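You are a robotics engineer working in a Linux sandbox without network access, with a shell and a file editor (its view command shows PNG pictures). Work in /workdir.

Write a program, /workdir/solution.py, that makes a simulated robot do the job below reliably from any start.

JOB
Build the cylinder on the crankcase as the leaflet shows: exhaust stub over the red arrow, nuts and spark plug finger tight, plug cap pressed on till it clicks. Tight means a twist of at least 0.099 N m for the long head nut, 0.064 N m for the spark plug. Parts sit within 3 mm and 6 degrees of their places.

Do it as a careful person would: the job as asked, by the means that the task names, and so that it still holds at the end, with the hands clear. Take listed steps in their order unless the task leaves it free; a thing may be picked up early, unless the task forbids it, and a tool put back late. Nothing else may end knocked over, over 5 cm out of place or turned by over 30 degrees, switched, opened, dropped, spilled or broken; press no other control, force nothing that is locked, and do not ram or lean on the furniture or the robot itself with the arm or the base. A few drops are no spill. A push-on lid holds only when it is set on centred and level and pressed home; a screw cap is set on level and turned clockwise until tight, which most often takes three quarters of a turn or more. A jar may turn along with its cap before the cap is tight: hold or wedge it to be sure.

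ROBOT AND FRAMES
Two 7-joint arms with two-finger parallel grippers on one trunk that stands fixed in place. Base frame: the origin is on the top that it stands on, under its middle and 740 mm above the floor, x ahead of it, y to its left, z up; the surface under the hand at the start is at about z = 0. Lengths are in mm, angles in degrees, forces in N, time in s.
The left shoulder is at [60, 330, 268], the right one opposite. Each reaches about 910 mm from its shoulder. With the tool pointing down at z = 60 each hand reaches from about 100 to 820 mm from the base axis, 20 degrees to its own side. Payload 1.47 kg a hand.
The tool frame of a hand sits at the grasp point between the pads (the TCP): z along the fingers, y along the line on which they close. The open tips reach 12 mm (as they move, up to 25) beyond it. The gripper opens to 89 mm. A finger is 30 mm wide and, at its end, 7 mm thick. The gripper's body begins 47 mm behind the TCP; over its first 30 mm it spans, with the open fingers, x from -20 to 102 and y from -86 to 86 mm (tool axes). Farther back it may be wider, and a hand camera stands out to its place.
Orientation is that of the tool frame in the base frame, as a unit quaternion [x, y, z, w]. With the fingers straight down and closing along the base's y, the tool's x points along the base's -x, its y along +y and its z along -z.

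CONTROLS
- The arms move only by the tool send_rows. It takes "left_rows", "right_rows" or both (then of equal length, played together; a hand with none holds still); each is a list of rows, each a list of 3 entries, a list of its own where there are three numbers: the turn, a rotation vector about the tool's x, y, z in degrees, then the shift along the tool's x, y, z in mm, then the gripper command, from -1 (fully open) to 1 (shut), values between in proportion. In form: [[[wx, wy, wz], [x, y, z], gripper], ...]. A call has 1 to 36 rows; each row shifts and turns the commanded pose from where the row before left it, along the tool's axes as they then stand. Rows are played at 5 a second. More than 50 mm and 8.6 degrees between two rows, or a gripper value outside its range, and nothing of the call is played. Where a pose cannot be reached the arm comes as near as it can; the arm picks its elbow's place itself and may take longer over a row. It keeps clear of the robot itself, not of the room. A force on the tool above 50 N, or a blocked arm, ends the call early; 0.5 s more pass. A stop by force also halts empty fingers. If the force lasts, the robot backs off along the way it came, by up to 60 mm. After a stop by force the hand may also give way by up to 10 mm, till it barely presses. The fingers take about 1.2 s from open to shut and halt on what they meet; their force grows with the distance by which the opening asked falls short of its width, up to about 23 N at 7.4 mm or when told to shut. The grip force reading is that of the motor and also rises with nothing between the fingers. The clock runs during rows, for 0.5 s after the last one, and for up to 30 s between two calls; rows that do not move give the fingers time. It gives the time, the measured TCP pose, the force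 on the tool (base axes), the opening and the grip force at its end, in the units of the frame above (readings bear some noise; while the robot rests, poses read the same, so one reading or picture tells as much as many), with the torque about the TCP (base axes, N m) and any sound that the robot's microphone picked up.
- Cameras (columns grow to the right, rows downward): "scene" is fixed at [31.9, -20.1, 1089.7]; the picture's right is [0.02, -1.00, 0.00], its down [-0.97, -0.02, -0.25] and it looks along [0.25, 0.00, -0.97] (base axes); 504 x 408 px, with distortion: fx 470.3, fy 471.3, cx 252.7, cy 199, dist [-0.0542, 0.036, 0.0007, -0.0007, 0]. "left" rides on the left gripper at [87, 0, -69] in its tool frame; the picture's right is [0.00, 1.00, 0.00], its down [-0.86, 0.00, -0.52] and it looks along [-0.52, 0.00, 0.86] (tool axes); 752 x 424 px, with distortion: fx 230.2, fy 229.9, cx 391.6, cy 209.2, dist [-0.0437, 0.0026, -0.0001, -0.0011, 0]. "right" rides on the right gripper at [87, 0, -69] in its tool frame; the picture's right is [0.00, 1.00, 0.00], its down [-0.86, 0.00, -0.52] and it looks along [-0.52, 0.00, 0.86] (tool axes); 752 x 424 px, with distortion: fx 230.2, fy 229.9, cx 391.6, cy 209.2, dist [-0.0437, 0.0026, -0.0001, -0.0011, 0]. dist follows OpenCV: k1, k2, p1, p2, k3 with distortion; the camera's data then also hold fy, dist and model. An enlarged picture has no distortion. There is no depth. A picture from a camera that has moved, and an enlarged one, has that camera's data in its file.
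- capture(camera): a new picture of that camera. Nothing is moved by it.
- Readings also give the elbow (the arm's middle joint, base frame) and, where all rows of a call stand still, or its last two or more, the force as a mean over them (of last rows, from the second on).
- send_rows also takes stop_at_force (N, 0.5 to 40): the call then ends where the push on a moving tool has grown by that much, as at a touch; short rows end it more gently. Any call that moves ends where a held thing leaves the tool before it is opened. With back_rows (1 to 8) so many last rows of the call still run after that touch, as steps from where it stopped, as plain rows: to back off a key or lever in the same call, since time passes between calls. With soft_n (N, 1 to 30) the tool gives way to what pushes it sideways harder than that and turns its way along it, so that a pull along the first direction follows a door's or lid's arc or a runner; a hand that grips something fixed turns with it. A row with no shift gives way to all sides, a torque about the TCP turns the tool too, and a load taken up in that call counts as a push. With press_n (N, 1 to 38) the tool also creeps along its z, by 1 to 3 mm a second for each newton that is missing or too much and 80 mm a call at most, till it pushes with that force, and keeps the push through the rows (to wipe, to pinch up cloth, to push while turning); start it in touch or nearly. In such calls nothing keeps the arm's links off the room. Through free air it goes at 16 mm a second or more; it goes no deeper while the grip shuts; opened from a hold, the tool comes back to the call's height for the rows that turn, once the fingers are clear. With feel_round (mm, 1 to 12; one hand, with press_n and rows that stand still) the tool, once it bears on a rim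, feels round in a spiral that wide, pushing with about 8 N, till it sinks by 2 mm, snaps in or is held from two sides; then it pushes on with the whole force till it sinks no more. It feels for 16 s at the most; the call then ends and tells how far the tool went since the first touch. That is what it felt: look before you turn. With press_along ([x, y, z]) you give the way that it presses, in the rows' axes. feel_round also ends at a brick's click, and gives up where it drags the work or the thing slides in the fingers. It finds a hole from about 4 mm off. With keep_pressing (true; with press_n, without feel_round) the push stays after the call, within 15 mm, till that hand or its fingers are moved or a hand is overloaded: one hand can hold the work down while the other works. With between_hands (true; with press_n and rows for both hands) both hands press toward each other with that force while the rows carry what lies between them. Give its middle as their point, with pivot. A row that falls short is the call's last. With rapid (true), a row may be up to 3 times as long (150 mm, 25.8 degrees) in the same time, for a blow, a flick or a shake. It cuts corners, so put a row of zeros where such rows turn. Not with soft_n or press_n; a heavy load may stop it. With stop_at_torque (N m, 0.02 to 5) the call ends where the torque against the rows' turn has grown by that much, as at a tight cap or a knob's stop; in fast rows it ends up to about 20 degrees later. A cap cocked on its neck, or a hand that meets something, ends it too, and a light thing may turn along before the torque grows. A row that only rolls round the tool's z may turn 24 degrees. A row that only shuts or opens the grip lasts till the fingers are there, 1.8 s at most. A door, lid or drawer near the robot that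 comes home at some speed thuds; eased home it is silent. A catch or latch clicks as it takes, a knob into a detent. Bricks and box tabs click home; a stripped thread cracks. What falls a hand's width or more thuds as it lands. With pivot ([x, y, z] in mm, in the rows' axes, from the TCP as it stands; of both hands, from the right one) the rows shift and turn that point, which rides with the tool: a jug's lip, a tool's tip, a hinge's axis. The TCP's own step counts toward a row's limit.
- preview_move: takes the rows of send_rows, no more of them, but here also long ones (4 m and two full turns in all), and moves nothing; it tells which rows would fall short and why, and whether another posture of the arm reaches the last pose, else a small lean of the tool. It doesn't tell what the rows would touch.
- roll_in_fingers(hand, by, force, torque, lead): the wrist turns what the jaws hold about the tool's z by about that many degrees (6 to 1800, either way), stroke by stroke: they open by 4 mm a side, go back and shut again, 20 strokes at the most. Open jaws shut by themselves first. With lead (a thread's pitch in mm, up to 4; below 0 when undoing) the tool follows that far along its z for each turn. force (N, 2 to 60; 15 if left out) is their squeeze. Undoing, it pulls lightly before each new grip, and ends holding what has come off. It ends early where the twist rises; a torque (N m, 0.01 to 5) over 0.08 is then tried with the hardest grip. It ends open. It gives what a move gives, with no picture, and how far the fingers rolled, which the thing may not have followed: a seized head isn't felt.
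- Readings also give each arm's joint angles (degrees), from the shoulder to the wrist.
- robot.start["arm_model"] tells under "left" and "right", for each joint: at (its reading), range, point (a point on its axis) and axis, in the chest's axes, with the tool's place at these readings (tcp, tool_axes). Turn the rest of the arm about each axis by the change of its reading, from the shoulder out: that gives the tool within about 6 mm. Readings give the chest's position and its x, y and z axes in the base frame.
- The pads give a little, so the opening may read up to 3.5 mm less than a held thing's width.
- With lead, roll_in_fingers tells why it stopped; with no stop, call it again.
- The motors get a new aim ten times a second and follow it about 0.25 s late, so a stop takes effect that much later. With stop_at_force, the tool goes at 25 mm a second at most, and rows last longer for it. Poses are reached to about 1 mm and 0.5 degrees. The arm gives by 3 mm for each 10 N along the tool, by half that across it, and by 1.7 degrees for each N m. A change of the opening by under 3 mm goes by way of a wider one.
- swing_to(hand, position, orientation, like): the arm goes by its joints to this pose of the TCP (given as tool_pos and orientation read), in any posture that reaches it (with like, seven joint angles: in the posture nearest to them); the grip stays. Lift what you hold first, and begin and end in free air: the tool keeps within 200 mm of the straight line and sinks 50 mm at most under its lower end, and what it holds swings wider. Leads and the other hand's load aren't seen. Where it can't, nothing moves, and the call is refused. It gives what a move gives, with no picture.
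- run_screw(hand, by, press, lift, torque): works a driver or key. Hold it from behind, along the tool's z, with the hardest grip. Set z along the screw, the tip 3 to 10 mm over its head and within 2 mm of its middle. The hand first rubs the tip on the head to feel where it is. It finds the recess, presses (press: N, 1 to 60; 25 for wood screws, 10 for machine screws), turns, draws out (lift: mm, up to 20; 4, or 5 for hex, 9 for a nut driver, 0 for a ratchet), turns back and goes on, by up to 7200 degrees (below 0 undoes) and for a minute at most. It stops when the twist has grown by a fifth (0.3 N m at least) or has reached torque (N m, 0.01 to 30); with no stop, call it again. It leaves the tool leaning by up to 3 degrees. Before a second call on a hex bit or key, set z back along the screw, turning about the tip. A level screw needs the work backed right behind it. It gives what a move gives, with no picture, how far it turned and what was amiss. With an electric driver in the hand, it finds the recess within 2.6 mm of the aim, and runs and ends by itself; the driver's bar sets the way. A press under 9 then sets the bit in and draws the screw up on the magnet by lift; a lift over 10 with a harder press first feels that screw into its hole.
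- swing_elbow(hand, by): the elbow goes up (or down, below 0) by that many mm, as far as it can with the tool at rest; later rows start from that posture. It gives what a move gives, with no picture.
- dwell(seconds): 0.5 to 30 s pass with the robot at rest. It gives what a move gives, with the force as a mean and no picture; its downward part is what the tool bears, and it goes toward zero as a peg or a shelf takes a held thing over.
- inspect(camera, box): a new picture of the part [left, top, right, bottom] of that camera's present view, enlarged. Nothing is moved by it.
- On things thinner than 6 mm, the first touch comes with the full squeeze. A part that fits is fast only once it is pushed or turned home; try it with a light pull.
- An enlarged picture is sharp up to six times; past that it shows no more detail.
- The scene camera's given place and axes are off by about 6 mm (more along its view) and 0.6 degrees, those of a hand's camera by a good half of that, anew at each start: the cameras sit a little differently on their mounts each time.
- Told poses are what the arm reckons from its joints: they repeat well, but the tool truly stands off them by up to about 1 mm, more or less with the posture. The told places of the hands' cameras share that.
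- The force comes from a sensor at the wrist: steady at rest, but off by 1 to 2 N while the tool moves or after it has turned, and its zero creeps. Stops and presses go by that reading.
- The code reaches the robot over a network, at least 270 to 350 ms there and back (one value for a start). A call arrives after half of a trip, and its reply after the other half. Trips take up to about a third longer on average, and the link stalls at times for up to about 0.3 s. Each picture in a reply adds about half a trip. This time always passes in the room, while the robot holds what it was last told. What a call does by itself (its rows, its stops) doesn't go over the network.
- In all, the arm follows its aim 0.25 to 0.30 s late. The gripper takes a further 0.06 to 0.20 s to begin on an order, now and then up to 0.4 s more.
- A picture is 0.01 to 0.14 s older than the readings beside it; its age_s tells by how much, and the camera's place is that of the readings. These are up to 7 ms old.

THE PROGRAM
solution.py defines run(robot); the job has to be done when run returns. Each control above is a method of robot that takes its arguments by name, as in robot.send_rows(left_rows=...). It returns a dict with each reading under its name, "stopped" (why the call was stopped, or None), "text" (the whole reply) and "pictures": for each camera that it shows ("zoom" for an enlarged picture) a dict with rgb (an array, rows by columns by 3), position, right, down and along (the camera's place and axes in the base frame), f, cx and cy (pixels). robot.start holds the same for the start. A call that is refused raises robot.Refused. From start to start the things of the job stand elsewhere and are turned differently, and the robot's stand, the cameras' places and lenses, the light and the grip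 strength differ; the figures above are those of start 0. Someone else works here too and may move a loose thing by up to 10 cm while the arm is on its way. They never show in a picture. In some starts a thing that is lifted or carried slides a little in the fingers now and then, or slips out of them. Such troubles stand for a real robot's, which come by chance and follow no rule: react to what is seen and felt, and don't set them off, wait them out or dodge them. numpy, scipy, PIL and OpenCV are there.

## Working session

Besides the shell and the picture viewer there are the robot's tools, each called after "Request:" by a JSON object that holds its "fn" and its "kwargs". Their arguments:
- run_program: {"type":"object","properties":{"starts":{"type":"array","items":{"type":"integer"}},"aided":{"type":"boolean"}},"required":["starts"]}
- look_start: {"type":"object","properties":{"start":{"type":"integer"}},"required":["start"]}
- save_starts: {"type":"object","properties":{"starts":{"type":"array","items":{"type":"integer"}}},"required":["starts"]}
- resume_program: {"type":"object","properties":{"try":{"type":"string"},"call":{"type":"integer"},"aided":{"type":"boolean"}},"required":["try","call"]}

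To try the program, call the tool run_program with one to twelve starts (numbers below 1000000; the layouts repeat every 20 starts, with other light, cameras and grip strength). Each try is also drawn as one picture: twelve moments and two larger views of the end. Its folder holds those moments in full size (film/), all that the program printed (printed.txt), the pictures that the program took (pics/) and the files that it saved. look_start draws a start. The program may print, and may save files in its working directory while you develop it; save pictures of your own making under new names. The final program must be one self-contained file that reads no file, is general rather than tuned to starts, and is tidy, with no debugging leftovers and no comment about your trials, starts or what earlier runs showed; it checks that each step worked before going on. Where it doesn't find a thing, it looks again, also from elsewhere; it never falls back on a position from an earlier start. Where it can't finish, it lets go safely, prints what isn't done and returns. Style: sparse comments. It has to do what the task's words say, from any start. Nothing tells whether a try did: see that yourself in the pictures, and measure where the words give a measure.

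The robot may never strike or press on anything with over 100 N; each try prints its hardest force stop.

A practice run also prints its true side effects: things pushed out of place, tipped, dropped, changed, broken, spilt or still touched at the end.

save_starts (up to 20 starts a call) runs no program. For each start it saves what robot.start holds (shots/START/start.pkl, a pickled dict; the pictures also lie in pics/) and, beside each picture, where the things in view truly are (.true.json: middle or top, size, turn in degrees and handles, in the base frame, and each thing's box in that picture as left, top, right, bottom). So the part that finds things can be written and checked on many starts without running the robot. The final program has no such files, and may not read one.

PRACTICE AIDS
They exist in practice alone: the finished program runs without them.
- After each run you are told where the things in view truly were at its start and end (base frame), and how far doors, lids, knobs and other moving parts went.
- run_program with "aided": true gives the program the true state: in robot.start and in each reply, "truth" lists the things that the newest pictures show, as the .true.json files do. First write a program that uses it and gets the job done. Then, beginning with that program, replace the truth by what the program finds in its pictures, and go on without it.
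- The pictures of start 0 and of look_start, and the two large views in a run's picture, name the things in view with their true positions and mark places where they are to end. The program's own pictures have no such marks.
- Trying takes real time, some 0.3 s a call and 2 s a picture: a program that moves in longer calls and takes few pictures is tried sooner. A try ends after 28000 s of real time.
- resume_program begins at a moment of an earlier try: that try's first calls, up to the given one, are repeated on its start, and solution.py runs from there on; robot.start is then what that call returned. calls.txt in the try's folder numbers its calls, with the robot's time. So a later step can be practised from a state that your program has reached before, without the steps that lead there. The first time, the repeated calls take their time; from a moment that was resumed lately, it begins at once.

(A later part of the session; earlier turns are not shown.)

```bash
cd /workdir && cat src/60_scene.py src/70_plan.py
```

```text
# What is known of the work place.

SURE, LIKELY = 0.72, 0.5
MARGIN = 0.7


class Scene:
    def __init__(self, case):
        self.room, self.leaflet, self.built = WALL_AND_BINS.at(case).plain(), Shape(), CASTING
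        self.parts, self.done, self.failed, self.barred = [], [], [], []
        self.case = self.ground = self.engine = None
        self.margin = MARGIN
        self.anchor(case)

    def anchor(self, case):
        self.case = case
        self.ground = TABLE + (BOARD + PLATE).at(case).plain()
        self.engine = self.built.at(case).plain()

    @property
    def top(self):
        return self.engine.bounds[:, 1, 2].max()

    def missing(self, kind):
        return len(kind.seats) - self.done.count(kind) - len(self.loose(kind))

    def loose(self, kind):
        return [part for part in self.parts if part.kind is kind]

    def things(self, without=None, engine=True):
        fixed = (ROBOT + HOLDERS.at(self.case) + self.room + self.leaflet + (self.engine if engine else Shape())).plain()
        return sum((part.kind.hull.at(part.pose) for part in self.parts if part is not without), fixed)

    def add(self, kind, seat):
        self.done.append(kind)
        self.built += (kind.shape if kind.large else kind.shape.plain()).at(seat)
        self.anchor(self.case)

    def levels(self, point, radius):
        line = np.arange(-radius, radius + 1, 3)
        return np.unique(self.ground.tops(point[:2] + lattice(line, line).reshape(-1, 2)))

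    def free_spots(self, part):
        """Flat places with room round them, the best first."""
        things, spots = self.things(part), []
        for point in apply(self.case, lattice(range(-60, 300, 35), range(-360, 361, 30), [0])).reshape(-1, 3):
            point[2], *steps = self.levels(point, part.kind.girth + 12)
            room = things.clearance(point[None] + 3 * Z, 120) - part.kind.radius
            if room > 12 and not steps and ROBOT.clearance(point[None], 200) == 200:
                remote = 20 * (point[2] != BOARD_TOP)
                spots.append((abs(norm(point - part.centre) - 150) / 15 + remote - min(room, 45), point))
        chosen = []
        for _, point in sorted(spots, key=lambda spot: spot[0]):
            if all(norm(point - other) > 55 for other in chosen):
                chosen.append(point)
        return chosen[:10]

    def rested(self, view, kind, T):
        """Fits a standing part anew, on the surface that it most likely stands on."""
        free = refine(view, kind.shape, T, kind.slack(UPRIGHT if kind.lying else FREE), 1.5)
        centre = apply(free, kind.middle)
        distance = norm(centre - view.eye)
        if tilt_of(free) < (1 + distance / 200) * (1 if kind.large else 3):
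            for level in sorted(self.levels(centre, kind.girth + 12), key=lambda z: abs(z - free[2, 3])):
                point = view.on_level(view.project(centre), level + kind.height / 2)
                close = abs(level - free[2, 3]) < 2 + 0.6 * distance / kind.radius
                if close and level == self.levels(point, kind.girth * 0.7).max():
                    return refine(view, kind.shape, kind.centred(pointed(free), point), kind.slack(FLAT), 1)
        return free

    def fitted(self, view, kind, guesses, span):
        step = 2.5 if kind.large and span > 10 else 1.5
        shape = FINS if kind is barrel else kind.shape
        slack = kind.slack(FREE if kind.large else FLAT) if tilt_of(guesses[0]) < 35 else FLAT
        _, T = locate(view, shape, guesses, span, step, slack)
        if kind is barrel:
            T = max((T @ spin(Z, yaw) for yaw in range(0, 360, 90)), key=lambda U: stub_shows(view, U))
        if kind.lies(T):
            fits = [refine(view, kind.shape, T @ spin(Z, roll), kind.slack((4, 4, 4, 8, 8, 8)), 2, T[:3, :3])
                    for roll in range(0, kind.period or 1, 20)]
        else:
            fits = [self.rested(view, kind, T)]
        return best_of((match(view, kind.shape, T) * colour_match(view, kind, T), T) for T in fits)

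    def triangulated(self, kind, views, poses):
        """The pose that two views agree on, laid on the surface below if it rests flat there."""
        T, U = poses
        if kind.reversible and T[:3, 2] @ U[:3, 2] < 0:
            T = T @ pose(2 * kind.middle, 180 * X)
        foot, centre, top = (crossing(views, [apply(V, k * kind.middle) for V in (T, U)]) for k in range(3))
        height = kind.height / 2
        if kind.lies(U):
            flat, height = apply(spin(Z, heading(U[:3, 2])) @ spin(Y, kind.lying.tilts[0]), Z), kind.lying.height
            if min(abs(axis[2] - flat[2]) for axis in (unit(top - foot), U[:3, 2])) * kind.height > 4.5:
                return kind.centred(pointed(U, top - foot), centre)
            U = pointed(U, flat)
        level = min(self.levels(centre, 9), key=lambda z: abs(z + height - centre[2]))
        places = [view.on_level(view.project(centre), level + height) for view in views]
        return kind.centred(U, np.mean(places, 0))

    def recognise(self, view, kind, point, guess=None):
        """How well a part of this kind fits the picture near the point, and its pose."""
        best = (0.0, None) if guess is None else self.fitted(view, kind, [guess], 7)
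        pixel = view.project(point)
        for turns, height in kind.attitudes():
            if best[0] < SURE:
                level = self.levels(view.on_level(pixel, 5 + height), 0)[0]
                centre = view.on_level(pixel, level + height)
                guesses = [kind.centred(turn, centre) for turn in turns]
                best = best_of([best, self.fitted(view, kind, guesses, 5 + 0.4 * kind.radius)])
        return best

    def scan(self, wide, look):
        """Notes the missing parts that show in the wide view; look enlarges a place."""
        zooms, tried = [], []
        for kind in 2 * (base_gasket, head_gasket, head, barrel) + 2 * (cap, nut, plug, washer, dowel):
            if self.missing(kind) <= 0:
                continue
            size = 2 * kind.girth if kind.large else 1.5 * kind.girth + 0.2 * kind.height
            spots = wide.spots(kind.cue, size, BOARD_TOP + 0.7 * kind.height, self.things() + PLATE.at(self.case))
            spots = [point for point in spots if abs(point[1] - wide.eye[1]) < 0.68 * wide.eye[2]
                     and not any(other is kind and norm(point - place) < 8 for other, place in tried)]
            for point in spots[:self.missing(kind) + 3]:
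                if self.missing(kind) <= 0 or any(norm(point - part.centre) < 10 for part in self.parts):
                    continue
                view = next((view for view in zooms
                             if view.holds(view.project(point), (kind.radius + 8) * view.scale(point))), None)
                if view is None:
                    view = look(point, kind.radius + 25)
                    view.cover += self.engine
                    zooms.append(view)
                tried.append((kind, point))
                score, T = self.recognise(view, kind, point)
                if score > kind.likely and self.may_rest(kind, apply(T, kind.middle)):
                    self.parts.append(Part(kind, T))

    def may_rest(self, kind, centre):
        on_rail = self.levels(centre, 0)[0] == RAIL_TOP
        return self.things().clearance(centre[None]) > 0 and not (on_rail and kind.lying)


def colour_match(view, kind, T):
    shape, scale, open_view = kind.shape.at(T), view.scale(T[:3, 3]), ~view.mask(view.cover, 4)
    inside = view.mask(shape) & open_view
    around = view.mask(shape, 4 * scale) & ~view.mask(shape, scale) & open_view
    if not inside.any() or not around.any():
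        return 0.0
    if kind.cue == 'dark':
        # A shadow is dark too, but has no crisp rim.
        rim = np.vstack(cv2.findContours(np.uint8(inside), cv2.RETR_EXTERNAL, cv2.CHAIN_APPROX_NONE)[0])
        out = unit(rim - rim.mean(0)) * 1.5 * scale
        rise = (sample(view.soft, rim + out) - sample(view.soft, rim - out)).mean(-1)
        return ramp((rise > 22).mean(), 0.4, 0.75)
    cue = view.cues[kind.cue]
    return 1.0 if kind.cue == 'pale' else ramp(cue[inside].mean() - cue[around].mean(), 0.05, 0.25)


def stub_shows(view, T):
    """Above zero where the barrel's bright stub shows as T has it, below zero where it is lacking."""
    crown = apply(T, lattice(range(-59, -52), range(-6, 7, 2), [41]).reshape(-1, 3))
    shows = view.holds(view.project(crown)) & ~(FINS.at(T) + view.cover).hides(crown, view.eye)
    _, pixels, _, across, _ = view.outline(FINS.plain() + STUB, T)
    if not shows.any() or not len(pixels):
        return 0.0
    beside = crown[shows] + np.array([0, -28, 28])[:, None, None] * T[:3, 1]
    blue = sample(view.cues['paper'], view.project(beside)).mean(1)
    edged = ramp(view.support(pixels, across, view.scale(crown[0])).mean(), 0.15, 0.5)
    return (2 * ramp(blue[0] / blue[1:].max(), 1.15, 1.7) + edged - 1) * ramp(shows.mean(), 0, 0.5)


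# Choosing grasps and ways.

ABOVE_ALL = 88.0
Plan = namedtuple('Plan', 'cost arm grip way goal')


def way_in(T, gap):
    """From above all loose things down to T, at last along the fingers."""
    rise = max(ABOVE_ALL - apply(T, np.vstack(hand_points(gap, 10)))[:, 2].min(), 50)
    steep = -T[2, 2]
    back = rise / steep if steep > 0.68 else 45
    return shifted(T, Z * (rise - back * steep)) @ pose(-Z * back), T @ pose(-Z * back), T


def free_posture(scene, arm, T, ease=1):
    joints = arm.posture(T, ease)
    tall = MAST + scene.engine + scene.leaflet + scene.room
    return None if joints is None or tall.clearance(arm.limbs(joints), 60) < 55 else joints


def risk(scene, things, arm, grip, way):
    """Zero for a way with room to spare; endless for one that collides or is out of reach."""
    fingers, body = hand_points(grip.opening)
    pads, knuckles = (apply(way[-1], points) for points in hand_points(grip.width))
    floor, bulk = scene.ground.clearance(pads), scene.ground.clearance(knuckles)
    side, strain = min(things.clearance(pads), scene.ground.side_clearance(pads, 6)), 0
    for T in stepped(way[::-1], 18, 90):
        tips = apply(T, fingers)
        side = min(side, things.clearance(tips, 6), scene.ground.side_clearance(tips, 6))
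        bulk = min(bulk, things.clearance(apply(T, body)))
        if floor < -0.3 or side < scene.margin or bulk < scene.margin + 1.3:
            return np.inf
    for T in way[0], way[-1]:
        joints = free_posture(scene, arm, T, 0.2)
        if joints is None:
            return np.inf
        strain = max(strain, 60 * (1 - arm.ease(joints)) + 2 * max(0, joints[3] - 164))
    return 10 * max(0, 1 - floor) + 4 * max(0, 5 - side) + 15 - bulk + strain


def effort(arm, A, B):
    roll = arm.roll(B)
    return abs(roll - arm.roll(A)) / 40 + max(0, abs(roll) - 135) / 5


def seat_for(scene, arm, kind, seat, held, start):
    """The easiest of the turns in which the held part may go on its seat."""
    body, options = hand_points(kind.pinch.width)[1], []
    for yaw in range(0, 360, kind.period if kind.large else 15):
        goal = arm.case @ seat @ spin(Z, yaw)
        T = placed(goal, [*goal[:2, 3], kind.fitting.end]) @ inv(held)
        if kind not in THREADS or arm.roll(T) > -30:
            crowding = 0 if kind.large else 3 * (6 - scene.engine.clearance(apply(T, body), 6))
            options.append((effort(arm, start, T) + crowding, goal, T))
    options.sort(key=lambda option: option[0])
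    return next(((cost, goal) for cost, goal, T in options if arm.posture(T, 1) is not None), (np.inf, None))


def can_stand_up(scene, things, arm, kind, T):
    width, point = kind.lying.width, apply(T, kind.lying.station * Z) - 4 * Z
    hand = pinching(point, heading(T[:3, 2]), -30, width, -15)
    return risk(scene, things, arm, Grip(None, width, width + 14, 0, 'stand'), way_in(hand, width + 14)) < 30


def spot_for(scene, things, arm, part, grip, spots):
    """Where and how to put the part down, so that it can be taken better."""
    best, start = (np.inf, None), part.pose @ grip.hand
    if grip.use == 'shift':
        attitude = part.pose
    else:
        attitude = spin(X, 180 * (grip.hand[2, 2] > 0))
    attitude = part.kind.centred(attitude, 0)
    foot = apply(attitude, part.kind.shape.corners())[:, 2].min()
    pads, body = (apply(attitude @ grip.hand, points)[:, 2].min() for points in hand_points(grip.width))
    drop = max(0, foot - pads + 1, foot - body + 5)
    if drop > (12 if part.kind.reversible else 3) or (not part.kind.reversible and attitude[2, 2] < -0.9):
        return best
    for rank, spot in enumerate(spots):
        goals = [pose(spot + Z * (drop - foot), Z * yaw) @ attitude for yaw in range(0, 360, 30)]
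        if grip.use == 'shift':
            costs = [abs(wrap(heading(T[:3, 2]) - heading(spot - arm.shoulder))) / 5 for T in goals]
        else:
            costs = [effort(arm, start, T @ grip.hand) for T in goals]
        for k in np.argsort(costs):
            cost = costs[k] + rank + drop
            if cost < best[0]:
                cost += risk(scene, things, arm, grip, way_in(goals[k] @ grip.hand, grip.opening)) / 2
            if cost < best[0] and (grip.use != 'shift' or can_stand_up(scene, things, arm, part.kind, goals[k])):
                best = cost, goals[k]
        if best[0] < np.inf:
            break
    return best


def plan_grasp(scene, arms, active, part, seat, changeover):
    """The best way to take the part, for its seat or, without one, to a free place."""
    things, options, places = scene.things(part), [], {}
    for grip in part.kind.grips(part.pose):
        T = part.pose @ grip.hand
        for arm in arms:
            cost = effort(arm, arm.aim, T) if arm is active else effort(arm, arm.lookout, T) + changeover
            cost += max(0, -arm.outward * T[1, 3] - 120) / 8
            cost += sum(penalty for tried, U, penalty in scene.failed if tried is arm and near(T, U, 15, 20))
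            options.append((cost + grip.cost, arm, grip, T))
    best, spots = Plan(np.inf, *[None] * 4), None
    for cost, arm, grip, T in sorted(options, key=lambda option: option[0]):
        if cost + (5 if grip.use == 'fit' else 15) >= best.cost:
            continue
        barred = [U for tried, U in scene.barred if tried is arm and norm((T - U)[:3, 3]) < 30]
        if any(near(T, U, 3, 4) for U in barred):
            continue
        way = way_in(T, grip.opening)
        cost += risk(scene, things, arm, grip, way) + min(40, 5 * len(barred))
        if cost >= best.cost:
            continue
        if grip.use == 'fit' and seat is not None:
            more, goal = seat_for(scene, arm, part.kind, seat, inv(grip.hand), T)
        else:
            key = arm.side, grip.use, round(grip.hand[2, 2], 2), round(abs(grip.hand[2, 3] - part.kind.height / 2))
            if places.get(key) == np.inf:
                continue
            spots = spots or scene.free_spots(part)
            more, goal = spot_for(scene, things, arm, part, grip, spots)
            places[key] = more
        if cost + more < best.cost:
            cramped = ROBOT.clearance(apply(T, [0 * Z, -WRIST * Z]), 130) < 130
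            if cramped and arm is active and not arm.reaches(way, grip.opening):
                scene.barred.append((arm, T))
            else:
                best = Plan(cost + more, arm, grip, way, goal)
    if best.arm is None:
        raise HemmedIn(f'no hand can get at the {part.kind.name}')
    return best


def route(scene, arm, goal):
    """The lowest clear way from where the hand is to the goal."""
    things = scene.things()
    points = np.vstack(hand_points(round(arm.gap), 10) + hand_points(round(OPEN * (1 - arm.grip) / 2), 10))
    if arm.load:
        points = np.vstack([points, apply(arm.held, arm.load.kind.skin)])
    ends = [(T[:3, 3], things.clearance(apply(T, points))) for T in (arm.aim, goal)]

    def raised(T, floor, pull):
        inward = unit([330 - T[0, 3], arm.outward * 100 - T[1, 3], 0])
        return shifted(T, Z * max(0, floor - apply(T, points)[:, 2].min()) + pull * inward)

    def shortfall(T):
        need = min(15, *(room - 1 + 0.1 * norm(T[:3, 3] - place) for place, room in ends))
        return need - things.clearance(apply(T, points))

    fallback = 9, None
    for pulls in (0, 0), (0, 90), (90, 0), (90, 90), (170, 170):
        for floor in ABOVE_ALL, 140, scene.top + 20, 270:
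            arc = arm.arc(raised(arm.aim, floor, pulls[0]), raised(goal, floor, pulls[1]))
            arc = [raised(T, floor - 3, 0) for T in arc]
            worst = 0
            for T in stepped([arm.aim, *arc, goal], 23, 9):
                worst = max(worst, shortfall(T))
                if worst >= fallback[0]:
                    break
            if worst < fallback[0] and all(free_posture(scene, arm, T, 0) is not None for T in arc[::3] + arc[-1:]):
                fallback = worst, [arc[0], *arc, arc[-1], goal]
                if worst <= 0:
                    return fallback[1]
    if fallback[1] is None:
        raise Trouble(f'there is no clear way for the {arm.side} arm')
    return fallback[1]
```

```bash
cd /workdir && cat src/80_job.py
```

```text
# The job.

PITCH, STROKE = 1.25, 300


class Job:
    def __init__(self, robot):
        self.robot = robot
        self.arms = [Arm(robot, 'left'), Arm(robot, 'right')]
        self.active, self.scene = self.arms[0], None

    def use(self, arm):
        """One arm works while the other waits, turned to the rear."""
        if arm is not self.active:
            self.rise()
            for mover, T in ((self.active, self.active.beside), (self.active, self.active.behind),
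                             (arm, arm.beside), (arm, arm.lookout)):
                mover.swing(T)
            self.active = arm
            if arm.case is not None:
                self.scene.anchor(arm.case)

    def rise(self):
        if self.active.place[2] < 330:
            self.travel(self.active, hand_down([370, self.active.outward * 210, 340], 0))

    def travel(self, arm, goal):
        self.use(arm)
        arm.move(*route(self.scene, arm, goal))
        arm.raise_elbow()

    # Looking.

    def survey(self):
        left, right = self.arms
        right.swing(right.beside)
        right.swing(right.behind)
        left.swing(left.lookout)
        views = []
        for arm in left, right:
            self.use(arm)
            arm.send([arm.row()])
            wide = arm.picture()
            arm.balance = wide.balance = white_balance(wide.rgb)
            self.gauge_camera(arm, self.scene.case if self.scene else self.find_crankcase(arm, wide))
            self.scene = self.scene or Scene(arm.case)
            arm.move(*arm.arc(arm.aim, arm.lookout))
            views.append(arm.picture())
            self.scene.leaflet = LEAFLET.at(find_leaflet(views, self.scene.case)).plain()
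            self.scene.scan(views[-1], arm.look)
        self.search(lambda: not any(self.scene.missing(kind) > 0 for kind in STEPS), self.viewpoints()[2:])

    def find_crankcase(self, arm, wide):
        for place in [370, 0, 400], [300, -150, 400], None:
            for point in wide.spots('green', 170, PLATE_TOP, Shape())[:3]:
                guesses = [pose([*point[:2], 0], Z * yaw) for yaw in range(-90, 90, 6)]
                score, T = locate(wide, CRANKCASE, guesses, 64, 4, FLAT, 2)
                T = refine(wide, CRANKCASE, T, FREE)
                if match(wide, CRANKCASE, T) > LIKELY:
                    return pose([*T[:2, 3], 0], Z * heading(T[:3, 0]))
            if place:
                arm.move(hand_down(place, 0))
                wide = arm.picture()
        raise Trouble('the crankcase was not found')

    def gauge_camera(self, arm, case):
        """Looks at the crankcase from three sides, which tells its place and how the camera sits."""
        for turns in (-105, 0, 105), (130, 25, -80), (-130, -25, 80):
            views = []
            for turn in turns:
                T = hand_down(apply(case, 240 * Z), heading(case[:3, 3] - arm.shoulder) + arm.outward * turn)
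                arm.move(*arm.arc(arm.aim, T), T, T)
                views.append(arm.look(apply(case, 105 * Z), 95))
            mount, case, miss = calibrate(views, case)
            if miss < 1.2:
                arm.mount, arm.case = mount, case
                return
        raise Trouble('the views of the crankcase do not agree')

    def relocate(self, arm):
        """The board lies loose, so the crankcase may have been nudged."""
        scene = self.scene
        self.travel(arm, hand_down(apply(arm.case, 280 * Z), heading(arm.case[:3, 3] - arm.shoulder)))
        view, shape = arm.look(apply(arm.case, 105 * Z), 105), PLATE + scene.built
        score, T = locate(view, shape, [arm.case @ spin(Z, yaw) for yaw in (0, 3, -3)], 16, 2)
        if score > max(0.3, match(view, shape, arm.case) + 0.1):
            for other in self.arms:
                other.case = T @ inv(scene.case) @ other.case
            scene.anchor(T)

    def viewpoints(self):
        stands = (390, 210, 0), (260, 90, 0), (270, 130, -130), (330, 400, 0), (470, 60, 60)
        arms = sorted(self.arms, key=lambda arm: arm is not self.active)
        views = [[(arm, hand_down([x, arm.outward * y, 400 if k == 0 else 350], arm.outward * facing))
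                  for k, (x, y, facing) in enumerate(stands)] for arm in arms]
        return [views[0][0], views[1][0], *views[0][1:], *views[1][1:]]

    def search(self, found, viewpoints):
        for arm, T in viewpoints:
            if found():
                return
            self.use(arm)
            arm.set_opening(OPEN)
            self.travel(arm, T)
            self.scene.scan(arm.picture(), arm.look)

    def choose(self, kind):
        scene = self.scene
        self.search(lambda: scene.missing(kind) <= 0, self.viewpoints())
        if not scene.loose(kind):
            scene.parts = []
            self.search(lambda: not any(scene.missing(other) > 0 for other in STEPS), self.viewpoints())
        if not scene.loose(kind):
            raise Missing(f'a {kind.name} was not found')
        part = min(scene.loose(kind), key=lambda p: (p.tries, kind.lies(p.pose), norm(p.centre - self.active.place)))
        part.tries += 1
        return part

    def sight(self, arm, part):
        view = arm.look(part.centre, part.kind.radius + 16)
        view.cover += self.scene.engine
        score, T = self.scene.recognise(view, part.kind, part.centre, part.pose)
        if score < part.kind.likely - 0.05:
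            self.scene.parts.remove(part)
            raise Trouble(f'the {part.kind.name} is not where it was seen')
        part.pose = T
        return view, T

    def examine(self, arm, part):
        """Looks at the part from close by, and from a second place where one view leaves doubt."""
        kind, scene = part.kind, self.scene
        view, T = self.sight(arm, part)
        if kind is barrel and stub_shows(view, T) < 0.5:
            self.travel(arm, hand_down([*part.centre[:2], 300], heading(arm.aim[:3, 0])) @ pose(-40 * X))
            _, U = self.sight(arm, part)
            part.pose = min((T @ spin(Z, yaw) for yaw in range(0, 360, 90)), key=lambda V: apart(U, V)[1])
        elif kind.lies(T) or (kind.lying and len(scene.levels(T[:3, 3], 15)) > 1):
            things, hand = scene.things(), np.vstack(hand_points(round(arm.gap), 10))
            sides = [arm.aim @ pose(Y * way) for way in (70, -70, 40, -40)]
            self.travel(arm, max(sides, key=lambda S: things.clearance(apply(S, hand), 40)
                                 - 100 * (free_posture(scene, arm, S) is None) + apart(S, arm.aim)[0] / 2))
            part.pose = scene.triangulated(kind, *zip((view, T), self.sight(arm, part)))

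    def gauge_hold(self, arm):
        """Sees how the part sits in the fingers."""
        kind = arm.load.kind
        arm.check_hold()
        view = arm.look(apply(arm.tool @ arm.held, kind.middle), kind.radius + 8)
        T, axes = arm.tool @ arm.held, pointed(arm.tool, -Z)[:3, :3]
        loose = FREE if kind.large else kind.slack((9, 9, 9, 0.001, 9, 9))
        firm = refine(view, kind.shape, T, loose if kind.large else kind.slack(FLAT), 1.5, axes)
        score = match(view, kind.shape, firm)
        fits = [refine(view, kind.shape, firm, loose, 1.5, axes)]
        if score < SURE:
            centre = apply(T, kind.middle)
            swept = [sweep(view, kind.shape, kind.centred(spin(axes[:, 1], tip) @ T, centre), 12, 1.5, axes.T[::2])
                     for tip in range(-32, 33, 8)]
            swept.sort(key=lambda found: -found[0])
            fits += [refine(view, kind.shape, U, loose, 2, axes) for _, U in swept[:3]]
        slid, U = best_of((match(view, kind.shape, U), U) for U in fits)
        if max(score, slid) > 0.4:
            arm.held = inv(arm.tool) @ (U if slid > score + 0.1 else firm)

    def seen_at(self, arm, kind, seat, play=0):
        """Whether the part shows on its seat, or no more than play above it."""
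        goal = arm.case @ seat
        view = arm.look(apply(goal, kind.middle), kind.radius + 12)
        view.cover += self.scene.engine
        slack = kind.slack(FREE if kind.large else (1, 1, 0.001, 0.001, 0.001, 30))
        yaws = range(0, 60, 15) if kind.period == 60 else [0]
        guesses = [goal @ pose(Z * lift, Z * yaw) for yaw in yaws for lift in range(0, play + 1, 2)]
        score, T = locate(view, kind.shape, guesses, 1, 1, slack, 2)
        marks = kind.skin if kind.large else kind.middle[None]
        miss = np.linalg.norm(apply(T, marks) - apply(goal, marks), axis=1).max()
        return score > kind.likely - 0.15 and miss < play + (2.5 if kind.large else 2)

    def check(self, arm, kind, seat, play=0):
        """Looks at the seat from three sides."""
        place = self.over(kind, seat)
        for turn in -100, 20, 130:
            self.travel(arm, hand_down(place, heading(place - arm.shoulder) + turn))
            if self.seen_at(arm, kind, seat, play):
                return True
        return False

    def over(self, kind, seat):
        top = max(self.scene.top, seat[2, 3] + kind.height)
        return apply(self.scene.case, [*seat[:2, 3], top + 45])

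    # Taking and putting down.

    def approach(self, part, seat):
        """Ends over the part, with a grasp planned from a close look."""
        examined, changeover = 0, 14
        for _ in range(10):
            plan = plan_grasp(self.scene, self.arms, self.active, part, seat, changeover)
            arm, hover = plan.arm, plan.way[0]
            if arm is not self.active:
                self.use(arm)
                examined, changeover = 0, 2 * changeover
                continue
            settled = examined > 1 or (examined and near(hover, arm.aim, 100, 50))
            arm.set_opening(plan.grip.opening)
            if not (settled and near(hover, arm.aim, 6, 4)):
                self.scene.failed.append((arm, plan.way[-1], 80))
                self.travel(arm, hover)
                self.scene.failed.pop()
            if settled:
                return plan
            self.examine(arm, part)
            examined += 1
        raise Trouble(f'no grasp was found for the {part.kind.name}')

    def grasp(self, part, plan):
        arm, grip, (hover, back, T) = plan.arm, plan.grip, plan.way
        arm.way_out = back, hover
        self.scene.parts.remove(part)
        tips = apply(T, [[0, way * (grip.opening / 2 + 3), tip_reach(grip.width)] for way in (1, -1)])
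        flat = part.kind.height < 2 and min(tips[:, 2] - self.scene.ground.tops(tips[:, :2])) < 1
        if arm.feel(back, T, force=4):
            if flat:
                arm.feel(*(shifted(T, -Z * depth) for depth in range(9)), force=3)
            elif norm(arm.lag) > 1:
                arm.feel(shifted(T, arm.lag), force=4)
        elif apart(arm.tool, T)[0] > (5.5 if part.kind.lying else 2.5):
            self.scene.failed.append((arm, T, 80))
            raise Trouble(f'the fingers met something on their way to the {part.kind.name}')
        if flat:
            arm.set_opening(0)
            arm.push(2, 3)
        else:
            arm.open_to(0)
        arm.held = inv(arm.tool) @ part.pose
        arm.held[1] = inv(grip.hand)[1]
        arm.held[:3, :3] = inv(grip.hand)[:3, :3]
        if abs(arm.gap - grip.width) > 2.6:
            self.scene.failed.append((arm, T, 25))
            raise Trouble(f'the fingers missed the {part.kind.name}')
        arm.load, arm.width = part, arm.gap
        arm.withdraw()
        arm.check_hold()

    def put_down(self, arm, goal):
        part, T = arm.load, goal @ inv(arm.held)
        opening = min(OPEN, round(arm.width) + 9)
        hover, back, _ = way_in(T, opening)
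        rise = ABOVE_ALL - apply(goal, part.kind.skin)[:, 2].min()
        self.travel(arm, shifted(T, Z * max(rise, hover[2, 3] - T[2, 3])))
        arm.way_out = arm.aim,
        for force in 3, 10:
            if arm.place[2] > T[2, 3] + 6:
                arm.feel(shifted(T, -1.5 * Z), force=force)
        arm.check_hold()
        part.pose = shifted(goal, Z * (self.scene.levels(goal[:3, 3], 0)[0] + rise - ABOVE_ALL))
        if part.kind.reversible and tilt_of(goal) > 150:
            part.pose = part.pose @ pose(2 * part.kind.middle, 180 * X)
        self.scene.parts.append(part)
        arm.load, arm.way_out = None, way_in(arm.aim, opening)[1::-1]
        arm.open_to(opening)
        arm.withdraw()

    def make_room(self, part):
        """Moves the part's nearest neighbour out of the way."""
        gaps = {other: norm(other.centre - part.centre) - other.kind.girth - other.kind.height
                for other in self.scene.parts if other is not part and other.kind.height > 2}
        for other in sorted((other for other in gaps if gaps[other] < 60), key=gaps.get):
            try:
                plan = self.approach(other, None)
            except HemmedIn:
                continue
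            self.grasp(other, plan)
            self.put_down(plan.arm, plan.goal)
            return True
        return False

    def take(self, kind, seat):
        """Ends with a part in a hand, held so that it can go on its seat."""
        part = self.choose(kind)
        for _ in range(6):
            if abs(self.active.joints[2]) > 45:
                self.rise()
                self.active.swing(self.active.lookout)
            try:
                plan = self.approach(part, seat)
            except HemmedIn:
                if any(other.tries < part.tries for other in self.scene.loose(kind)):
                    raise
                if self.make_room(part):
                    continue
                self.scene.margin, self.scene.barred = max(-1.5, self.scene.margin - 0.8), []
                raise
            self.grasp(part, plan)
            if plan.grip.use == 'fit':
                return plan.arm, plan.goal
            self.put_down(plan.arm, plan.goal)
        raise Trouble(f'the {kind.name} would not stand')

    def recover(self):
        """Draws the hand back, and puts down what it holds."""
        arm = self.active
        if arm.load and not arm.holding():
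            arm.load = None
        if not arm.load and arm.grip > 0.95:
            arm.open_to(arm.gap + 7)
        if arm.way_out:
            arm.feel(*arm.way_out, force=15)
            arm.way_out = ()
        if arm.load:
            part = arm.load
            grip = Grip(inv(arm.held), round(arm.width), min(OPEN, round(arm.width) + 9), 0,
                        'shift' if part.kind.lies(part.pose) else 'stand')
            _, goal = spot_for(self.scene, self.scene.things(), arm, part, grip, self.scene.free_spots(part))
            self.put_down(arm, part.pose if goal is None or part.kind.height < 2 else goal)

    # Fitting.

    def lower(self, arm, goal):
        """Guides the held part down over its studs, or into its hole, and feels round where it catches."""
        kind = arm.load.kind
        mouth, through, end, force = kind.fitting

        def at(height, offset=0):
            return shifted(placed(goal, [*goal[:2, 3], height]), offset) @ inv(arm.held)

        def foot():
            return (arm.tool @ arm.held)[2, 3]

        top = self.scene.top + 20
        self.travel(arm, at(top))
        for reach in 3, 4, 6:
            self.gauge_hold(arm)
            arm.way_out = at(top),
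            arm.feel(at(top - 6), at(mouth + 5), force=force)
            offset = arm.lag
            for _ in range(3):
                heights = [z for z in mouth + np.arange(2.4, -3, -0.8) if end < z < foot() + 0.5] + [end]
                went = arm.feel(*(at(z, offset) for z in heights), force=force)
                arm.check_hold()
                caught = foot()
                if kind is base_gasket and foot() > through:
                    offset = arm.lag
                    continue
                if kind in THREADS or not (went or foot() < through):
                    arm.push(4, 3, feel_round=reach)
                    arm.check_hold()
                if foot() < through:
                    return arm.feel(at(foot(), arm.lag), force=force) if kind is base_gasket else None
                if foot() > caught - 2:
                    break
                offset = (arm.aim - at(foot()))[:3, 3]
            arm.withdraw()
        raise Trouble(f'the {kind.name} would not go on')

    def square_gasket(self):
        """Shuts the fingers on the sides of the deck, so that a gasket lying on the dowels drops over them."""
        for turn in 0, 90, 0, 90:
            ways = [(arm, way_in(arm.case @ spin(Z, turn + side) @ pinching([-14, 0, DECK + 4], 0, lean, 80), OPEN))
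                    for arm in sorted(self.arms, key=lambda other: other is not self.active)
                    for side in (0, 180) for lean in (50, 58)]
            grip, things = Grip(None, 80, OPEN, 0, 'square'), self.scene.things(engine=False)
            costs = [risk(self.scene, things, arm, grip, way) + 20 * (arm is not self.active) for arm, way in ways]
            if min(costs) < np.inf:
                arm, (hover, back, T) = ways[np.argmin(costs)]
                self.use(arm)
                arm.set_opening(OPEN)
                self.travel(arm, hover)
                arm.way_out = back, hover
                if arm.feel(back, T, force=4):
                    arm.open_to(0)
                    arm.open_to(OPEN)
                arm.withdraw()
                if self.seen_at(arm, base_gasket, base_gasket.seats[0]):
                    return

    def spin_down(self, arm, kind, goal):
        """Runs the part most of the way down its thread, in long strokes."""
        axis, width = pose(goal[:3, 3]), kind.pinch.width
        first = 60 + (150 - arm.wound) % 60
        arm.move(*(axis @ pose(-Z * share, -Z * first * share) @ inv(axis) @ arm.aim
                   for share in np.linspace(0, 1, int(first / 8) + 2)[1:]))
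        arm.load = None
        arm.set_opening(width + 8)
        height = max(goal[2, 3] + THREADS[kind].hold + tip_reach(width), arm.aim[2, 3] - 2)
        centred = hand_down([*goal[:2, 3], height], heading(arm.aim[:3, 0]))
        rows, back = [arm.row()] + arm.rows([centred], 4), 60 * round((arm.wound + 150) / 60)
        arm.way_out = shifted(centred, 45 * Z),
        for _ in range(THREADS[kind].strokes):
            rows += [arm.row(-Z * back / 13)] * 13
            arm.set_opening(0)
            arm.send(rows + [arm.row()])
            if abs(arm.gap - width) > 2.6:
                raise Trouble(f'the {kind.name} left its thread')
            if not arm.send([arm.row(Z * STROKE / 13, Z * PITCH * STROKE / 360 / 13)] * 13, stop_at_torque=0.09):
                break
            arm.set_opening(width + 8)
            rows, back = [arm.row(), arm.row(shift=-Z * PITCH * STROKE / 360)], STROKE

    def tighten(self, arm, kind):
        """Turns the part until the wrist has felt the full twist twice in a row."""
        felt = 0
        for _ in range(6):
            reply = arm.read(self.robot.roll_in_fingers(hand=arm.side, by=1800, lead=PITCH,
                                                        torque=THREADS[kind].torque))
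            arm.aim, arm.way_out = arm.tool, (shifted(arm.tool, 45 * Z),)
            arm.set_opening(arm.gap)
            felt = felt + 1 if 'torque asked' in (reply['stopped'] or '') else 0
            if felt == 2:
                return
        raise Trouble(f'the {kind.name} did not come tight')

    def clicked(self):
        return any(arm.heard_click for arm in self.arms)

    def press_cap(self, arm):
        """Presses on the cap with the fingertips."""
        arm.open_to(0)
        arm.way_out = arm.aim,
        arm.feel(placed(arm.aim, apply(arm.case @ cap.seats[0], Z * (cap.height + tip_reach(0) - 3))), force=4)
        arm.push(12, 25)
        arm.withdraw()
        arm.open_to(40)

    def fit(self, kind, seat):
        arm, goal = self.take(kind, seat)
        self.lower(arm, goal)
        if kind in THREADS:
            self.spin_down(arm, kind, goal)
            self.tighten(arm, kind)
            return
        for way in 8, 13:
            if kind is cap and not self.clicked():
                arm.send(arm.rows([shifted(arm.aim, -Z * depth) for depth in (way, way, way, 2)], 1.5))
        arm.load = None
        arm.open_to(kind.pinch.openings[-1])

    def resume(self, kind, seat):
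        """After a mishap, goes on with a part that has stayed on its guide; tells whether there is one."""
        self.recover()
        self.relocate(self.active)
        self.search(lambda: self.scene.missing(kind) <= 0, self.viewpoints())
        arm = self.active
        if self.scene.missing(kind) <= 0 or not self.check(arm, kind, seat, play=8):
            return False
        if kind in THREADS:
            arm.open_to(kind.pinch.width + 12)
            arm.way_out = arm.aim,
            hold = apply(arm.case @ seat, Z * (THREADS[kind].hold + tip_reach(kind.pinch.width)))
            if not arm.feel(placed(arm.aim, hold), force=5):
                raise Trouble(f'the fingers met something on their way to the {kind.name}')
            self.tighten(arm, kind)
        return True

    def finish(self, kind, seat):
        arm = self.active
        arm.way_out = placed(arm.aim, [*arm.aim[:2, 3], self.over(kind, seat)[2]]),
        arm.withdraw()
        if kind is cap and not self.clicked():
            self.press_cap(arm)
            if not self.clicked():
                raise Trouble('the plug cap did not click')
        if kind is base_gasket and not self.seen_at(arm, kind, seat):
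            self.square_gasket()
        if not (self.seen_at(self.active, kind, seat) or self.check(self.active, kind, seat)):
            raise Trouble(f'the {kind.name} is not on its seat')
        self.scene.add(kind, seat)

    def step(self, kind, seat):
        self.scene.margin = MARGIN
        for arm in self.arms:
            arm.heard_click = False
        for attempt in range(9):
            try:
                if not (attempt and self.resume(kind, seat)):
                    self.fit(kind, seat)
                self.finish(kind, seat)
                return
            except (Trouble, self.robot.Refused) as trouble:
                print(f'{trouble}; trying again')
        raise Trouble(f'the {kind.name} could not be fitted')

    def build(self):
        self.survey()
        for kind in STEPS:
            for seat in kind.seats:
                self.step(kind, seat)


def run(robot):
    job = Job(robot)
    try:
        job.build()
        print('The cylinder is built.')
    except (Trouble, Missing, robot.Refused) as trouble:
        done = job.scene.done if job.scene else []
        rest = [f'{len(kind.seats) - done.count(kind)} x {kind.name}' for kind in STEPS
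                if done.count(kind) < len(kind.seats)]
        print(f'Stopped: {trouble}. Not done: {", ".join(rest)}.')
    try:
        if job.scene:
            job.recover()
            job.rise()
    except (Trouble, robot.Refused) as trouble:
        print(f'The hand could not be drawn back: {trouble}.')
```

```bash
cd /workdir && cat dev/e6.py dev/xbase.py dev/debug.py dev/limit.py dev/o.sh dev/build.py; ls runs | tail -30
```

```text
def _park(robot):
    job,arm=quick(robot,0); right=Arm(robot,'right') if not isinstance(robot.notes,list) else None
    for name,P in (('145',None),('160',hand_down([60-341*np.cos(np.radians(20)),-330-341*np.sin(np.radians(20)),540],-160)),('172',hand_down([60-338,-330-47,540],-172)),('120',hand_down([60-170,-330-295,540],-120))):
        if P is not None and right:
            try: right.swing(P)
            except robot.Refused: continue
            log('parked',name,right.joints,robot.dwell(seconds=0.5)['right_elbow'])
        for facing in 0,180,-30:
            arm.set_opening(28); job.travel(arm,hand_down([330,-230,260],facing)); res=[]
            for z in 300,260,220,170,120,80,40:
                poses=[arm.aim]+[hand_down(p,facing) for p in([290,-305,z],[150,-305,z])]
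                rows=[arm.row(turn_of(inv(A)@B),(inv(A)@B)[:3,3]) for A,B in zip(poses,poses[1:])]
                t=getattr(robot,'r',robot).preview_move(left_rows=rows)['text']; m=re.search(r'short by ([\d.]+)',t)
                res.append(f"{z}:{150+float(m[1]):.0f}{'o' if 'other arm' in t else 'b' if 'body' in t else '?'}" if m else f'{z}:ok')
            log('park',name,'facing',facing,*res,arm.joints)
def _down(job,arm):
    part=arm.load; grip=Grip(inv(arm.held),round(arm.width),min(OPEN,round(arm.width)+9),0,'stand')
    g=spot_for(job.scene,job.scene.things(),arm,part,grip,job.scene.free_spots(part))[1]
    if g is None: print('NOSPOT',part.kind.name)
    job.put_down(arm,part.pose if g is None else g); return part
def _try(job,f,n=3):
    for _ in range(n):
        try: return f()
        except Trouble as e: print(e); job.recover()
def _only(job,kind,xy):
    for p in job.scene.loose(kind): p.tries=9
    min(job.scene.loose(kind),key=lambda p:norm(p.centre[:2]-xy)).tries=0
def _flat(robot,job):
    for kind in base_gasket,head_gasket,washer:
        log('== flat',kind.name)
        part=_try(job,lambda:_down(job,job.take(kind,kind.seats[0])[0]))
        for _ in range(2):
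            _only(job,kind,part.centre[:2])
            def go():
                arm,goal=job.take(kind,kind.seats[0]); job.gauge_hold(arm); return _down(job,arm)
            part=_try(job,go) or part
def _run(robot):
    n=robot.n if hasattr(robot,'notes') and isinstance(robot.notes,list) else layout_of(robot)
    if n==12: return _park(robot)
    if isinstance(getattr(robot,'notes'),list): job=quick(robot)[0]; job.arms=[job.arms[0],Arm(robot,'right')]; job.arms[1].case=job.scene.case
    else: job=Job(robot); job.survey()
    if n in (2,4,6): return _flat(robot,job)
    for kind,xy in {0:[(nut,(142,-271)),(washer,(210,-305))],11:[(nut,(198,-146))],9:[(cap,(0,0))],17:[(plug,(0,0)),(dowel,(204,-119))],16:[(dowel,(111,-265)),(cap,(0,0))],7:[(plug,(0,0)),(base_gasket,(0,0))],13:[(cap,(0,0))],8:[(washer,(210,-305))]}[n]:
        log('==',kind.name); _only(job,kind,xy)
        def go():
            arm,goal=job.take(kind,kind.seats[0]); return _down(job,arm)
        _try(job,go)
    job.relocate(job.active)
_IDS={0: [233, 173], 1: [201, 124], 2: [237, 174], 3: [201, 249], 4: [248, 275], 5: [204, 182], 6: [203, 192], 7: [251, 217], 8: [199, 182], 9: [275, 210], 10: [273, 180], 11: [196, 221], 12: [122, 131], 13: [205, 228], 14: [346, 145], 15: [218, 214], 16: [123, 155], 17: [172, 201], 18: [202, 205], 19: [205, 111]}
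def layout_of(robot):
    c=[t for t in robot.start["truth"] if "cylinder head" in t["name"]][0]["centre"][:2]
    return min(_IDS,key=lambda n:norm(np.subtract(_IDS[n],c)))
_KN={'barrel':barrel,'copper':head_gasket,'green base':base_gasket,'cylinder head':head,'washer':washer,'dowel':dowel,'nut':nut,'cap':cap,'spark':plug}
def quick(robot,side=0):
    job=Job(robot); arm,other=job.arms[side],job.arms[1-side]
    job.n=layout_of(robot)
    right=job.arms[1]; left=job.arms[0]
    right.swing(right.beside)
    if side==0: right.swing(right.behind)
    else: left.swing(left.beside); left.swing(left.behind)
    arm.swing(arm.lookout); job.active=arm
    arm.send([arm.row()]); wide=arm.picture(); arm.balance=wide.balance=white_balance(wide.rgb)
    job.gauge_camera(arm,job.find_crankcase(arm,wide)); job.scene=Scene(arm.case)
    job.scene.leaflet=LEAFLET.at(find_leaflet([wide],arm.case)).plain()
    for t in robot.start['truth']:
        k=next((k for n,k in _KN.items() if n in t['name']),None)
        if k:
            T=k.centred(spin(Z,t['yaw']+90),t['centre'])
            job.scene.parts.append(Part(k,T@pose(8*X*(k is barrel))))
    job.arms=[arm,arm]
    return job,arm
# ---- development only ----
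import pickle, sys, traceback, time as _time
_OUT=open('out.txt','w'); _N=[0]; _T=[0.0]; _V=[0]; _TRUTH=[None]; _T0=_time.time()
np.set_printoptions(precision=1,suppress=True,linewidth=200)
def ps(T): return f'{T[:3,3]} y{heading(T[:3,0]):.0f} t{tilt_of(T):.1f}'+(f' az{heading(T[:3,2]):.0f}' if 15<tilt_of(T)<170 else '')
def _s(x):
    if isinstance(x,np.ndarray) and x.shape==(4,4): return ps(x)
    if isinstance(x,(float,np.floating)): return round(float(x),2)
    return x
def log(*a):
    print(f'[{_N[0]} {_T[0]:.0f}s]',*map(_s,a),file=_OUT); _OUT.flush()
_SEEN=set()
class Spy:
    def __init__(s,r): s.r=r; s.start=r.start; s.Refused=r.Refused
    def __getattr__(s,n):
        if n.startswith('__'): raise AttributeError(n)
        def f(**k):
            _N[0]+=1
            try: r=getattr(s.r,n)(**k)
            except s.Refused as e:
                log('  REFUSED',n,e); raise
            _T[0]=r.get('time',_T[0]); _TRUTH[0]=r.get('truth',_TRUTH[0])
            ex=[l.split('; the commanded')[0].replace('the force on the tool changed by as much as was asked','touch') for l in r['text'].split('\n') if not l.startswith(('left_','right_','chest','time','head pan')) and 'joints allow' not in l and 'of its own' not in l and 'every row is in reach' not in l]
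            side=k.get('hand') or ('left' if 'left_rows' in k else 'right')
            ex+=[f"by {k['by']:.0f} {r[side+'_joint angles']}"] if n=='swing_elbow' else []
            ex=[l for l in ex if not l.startswith(('hardest','stops so')) or (l not in _SEEN and not _SEEN.add(l))]
            if ex or r['stopped']: log('  >',n,{a:b for a,b in k.items() if 'rows' not in a and n=='send_rows'},ex,*[r.get(side+x) for x in('_tool_pos','_wrist_force','_finger_gap')])
            return r
        return f
_picture=Arm.picture
def _pic(self,*a):
    v=_picture(self,*a); _V[0]+=1; v.id=_V[0]; v.truth=_TRUTH[0]
    pickle.dump(dict(png=cv2.imencode('.png',v.rgb.astype('u1'))[1],f=v.f,centre=v.centre,told=v.told,mount=self.mount,tool=self.tool,gap=self.gap,case=self.case,side=self.side,call=_N[0],balance=self.balance,truth=_TRUTH[0],held=self.held,wide=not a,by=[f.name for f in traceback.extract_stack()][-6:-1]),open(f'v{v.id:03d}.pkl','wb'))
    return v
Arm.picture=_pic
def _wrap(owner,name,after=None,before=None):
    old=owner[name] if isinstance(owner,dict) else getattr(owner,name)
    def f(*a,**k):
        if before: before(*a,**k)
        t=_time.process_time(); r=old(*a,**k); t=_time.process_time()-t
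        if after: after(r,t,*a,**k)
        return r
    if isinstance(owner,dict): owner[name]=f
    else: setattr(owner,name,f)
_NAMES={'head':'cylinder head','plug cap':'plug cap','spark plug':'spark'}
def _tr(kind,T):
    if not _TRUTH[0] or T is None: return ''
    c=apply(T,kind.middle+(-8*X if kind is barrel else 0)); ts=[t for t in _TRUTH[0] if _NAMES.get(kind.name,kind.name) in t['name']]
    if not ts: return 'TRUE none'
    t=min(ts,key=lambda t:norm(t['centre']-c)); return f"TRUE d{t['centre']-c} y{wrap(t['yaw']+90):.0f} t{t['tilt']}"
_M=[]
_wrap(globals(),'match',lambda r,t,v,s,T:_M.append((r,T)))
_wrap(Scene,'recognise',lambda r,t,s,v,k,p,g=None:log(' rec',k.name,f'v{v.id}',p,r[0],r[1],_tr(k,r[1]),f'{t:.1f}s'))
_wrap(Scene,'triangulated',lambda r,t,s,k,v,p:log(' tri',r,_tr(k,r)))
_wrap(Job,'gauge_camera',lambda r,t,j,a,c:log('cal',a.side,a.mount,a.case))
_wrap(globals(),'calibrate',lambda r,t,*a:log('calibrate miss',r[2]))
_wrap(globals(),'find_leaflet',lambda r,t,*a:log('leaflet',r))
_wrap(Job,'find_crankcase',lambda r,t,*a:log('crankcase',r,_M[-1][0],f'{t:.1f}s'))
_wrap(Scene,'scan',lambda r,t,s,w,l:log('scan',f'v{w.id}','missing',[(k.name,s.missing(k)) for k in STEPS if s.missing(k)],f'{t:.1f}s'))
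_wrap(globals(),'plan_grasp',lambda r,t,*a:log(' plan',r.arm.side,r.grip.use,r.cost,r.way[-1],'open',r.grip.opening,'->',r.goal@r.grip.hand,f'{t:.1f}s'))
_wrap(globals(),'route',lambda r,t,*a:t>1 and log('  route',len(r),f'{t:.1f}s'))
_H=[None]
def _gb(j,a): _H[0]=a.held; _M.clear()
_wrap(Job,'gauge_hold',lambda r,t,j,a:log(' hold',f'v{_V[0]}',np.array([m[0]*100 for m in _M]).round(),apply(a.held,a.load.kind.middle)-apply(_H[0],a.load.kind.middle),turn_of(a.held@inv(_H[0])),a.gap,_tr(a.load.kind,a.tool@a.held),f'{t:.1f}s'),_gb)
_wrap(Job,'lower',lambda r,t,j,a,g:log(' lowered',inv(a.case)@a.tool@a.held,a.joints))
_wrap(Job,'grasp',lambda r,t,j,p,pl:log(' grasped',pl.arm.gap,(pl.arm.held-inv(pl.grip.hand))[:3,3],pl.arm.joints))
_wrap(Job,'put_down',lambda r,t,j,a,g:log(' put down',g,a.joints))
_wrap(Job,'seen_at',lambda r,t,j,a,k,g,*p:log(' check',f'v{_V[0]}',r,best_of(_M)[0],inv(a.case@g)@best_of(_M)[1],_tr(k,a.case@g)),lambda *a:_M.clear())
_MSG=[None]; _print=print
def print(*a,**k):
    if not k: _MSG[0]=a[0]
    _print(*a,**k)
_wrap(Job,'recover',None,lambda j:log('RECOVER',_MSG[0],j.active.tool,j.active.gap,j.active.joints))
_wrap(Job,'relocate',lambda r,t,j,a:log(' relocate',f'v{_V[0]}',np.array([m[0]*100 for m in _M]).round(),best_of(_M)[1],_M[-1][1],f'{t:.1f}s'),lambda *a:_M.clear())
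def _save(j):
    rs=j.robot; j.robot=None
    for a in j.arms: a.robot=None
    st=dict(arms=[{k:v for k,v in a.__dict__.items() if k not in('reply','lens','load')}|dict(lens={k:v for k,v in a.lens.items() if k!='rgb'}) for a in j.arms],active=j.active and j.active.side,case=j.scene.case,leaflet=j.scene.leaflet.solids,done=[k.name for k in j.scene.done],parts=[(p.kind.name,p.pose) for p in j.scene.parts],n=_N[0],v=_V[0])
    j.robot=rs
    for a in j.arms: a.robot=rs
    pickle.dump(st,open(f'state{_N[0]}.pkl','wb'))
_wrap(Job,'step',None,lambda j,k,s:(log('==',k.name,f'real {_time.time()-_T0:.0f}'),_save(j)))
_run=run
def run(robot):
    try: _run(Spy(robot))
    except BaseException as e: log(traceback.format_exc()[-1500:] if not isinstance(e,RuntimeError) else e); print("DEV ABORT",repr(e))
    finally: log('end',f'real {_time.time()-_T0:.0f}')

_R=[0]; _MAXR=[12]; _MAXT=[5000]
def _lim(j):
    _R[0]+=1
    if _R[0]>_MAXR[0]: raise RuntimeError('too many recoveries')
_wrap(Job,'recover',None,_lim)
def _lim2(j,k,s):
    if _time.time()-_T0>_MAXT[0]: raise RuntimeError('time')
_wrap(Job,'fit',None,_lim2)
# o.sh start [from [to]] : compact log of the last run of that start
d=$(ls -d runs/*_start$1 | tail -1); [ -d "runs/$1" ] && d=runs/$1
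grep '^\[' $d/out.txt | awk -v a=${2:-0} -v b=${3:-99999} '{n=substr($1,2)+0; if(n>=a&&n<=b)print}' | sed "s/ \+/ /g; s/\[ /[/g; s/send_rows //; s/'stop_at_force': /F/; s/stopped in row //; s/ (left hand)//; s/ (right hand)//; s/ t180.0//g; s/ [0-9.]*s$//; s/'//g; s/TRUE d/T/; s/ y-\?0 t0.0//; s/,//g" | cut -c1-${W:-200}
import sys,glob
# usage: build.py [extra files...]   (no extra = final build)
s=''.join(open(f).read() for f in sorted(glob.glob('/workdir/src/*.py')))
for f in sys.argv[1:]: s+='\n'+open('/workdir/dev/'+f+'.py').read()
compile(s,'solution.py','exec')
open('/workdir/solution.py','w').write(s)
print(len(s.split('\n')),'lines')
018_start51
018_start53
018_start57
018_start59
019_start0
019_start16
020_start60
020_start61
020_start63
020_start67
020_start68
020_start69
020_start71
020_start72
020_start73
020_start76
020_start77
020_start79
021_start80
021_start82
021_start84
021_start86
021_start87
021_start88
021_start89
021_start91
021_start92
021_start93
021_start96
021_start97
```

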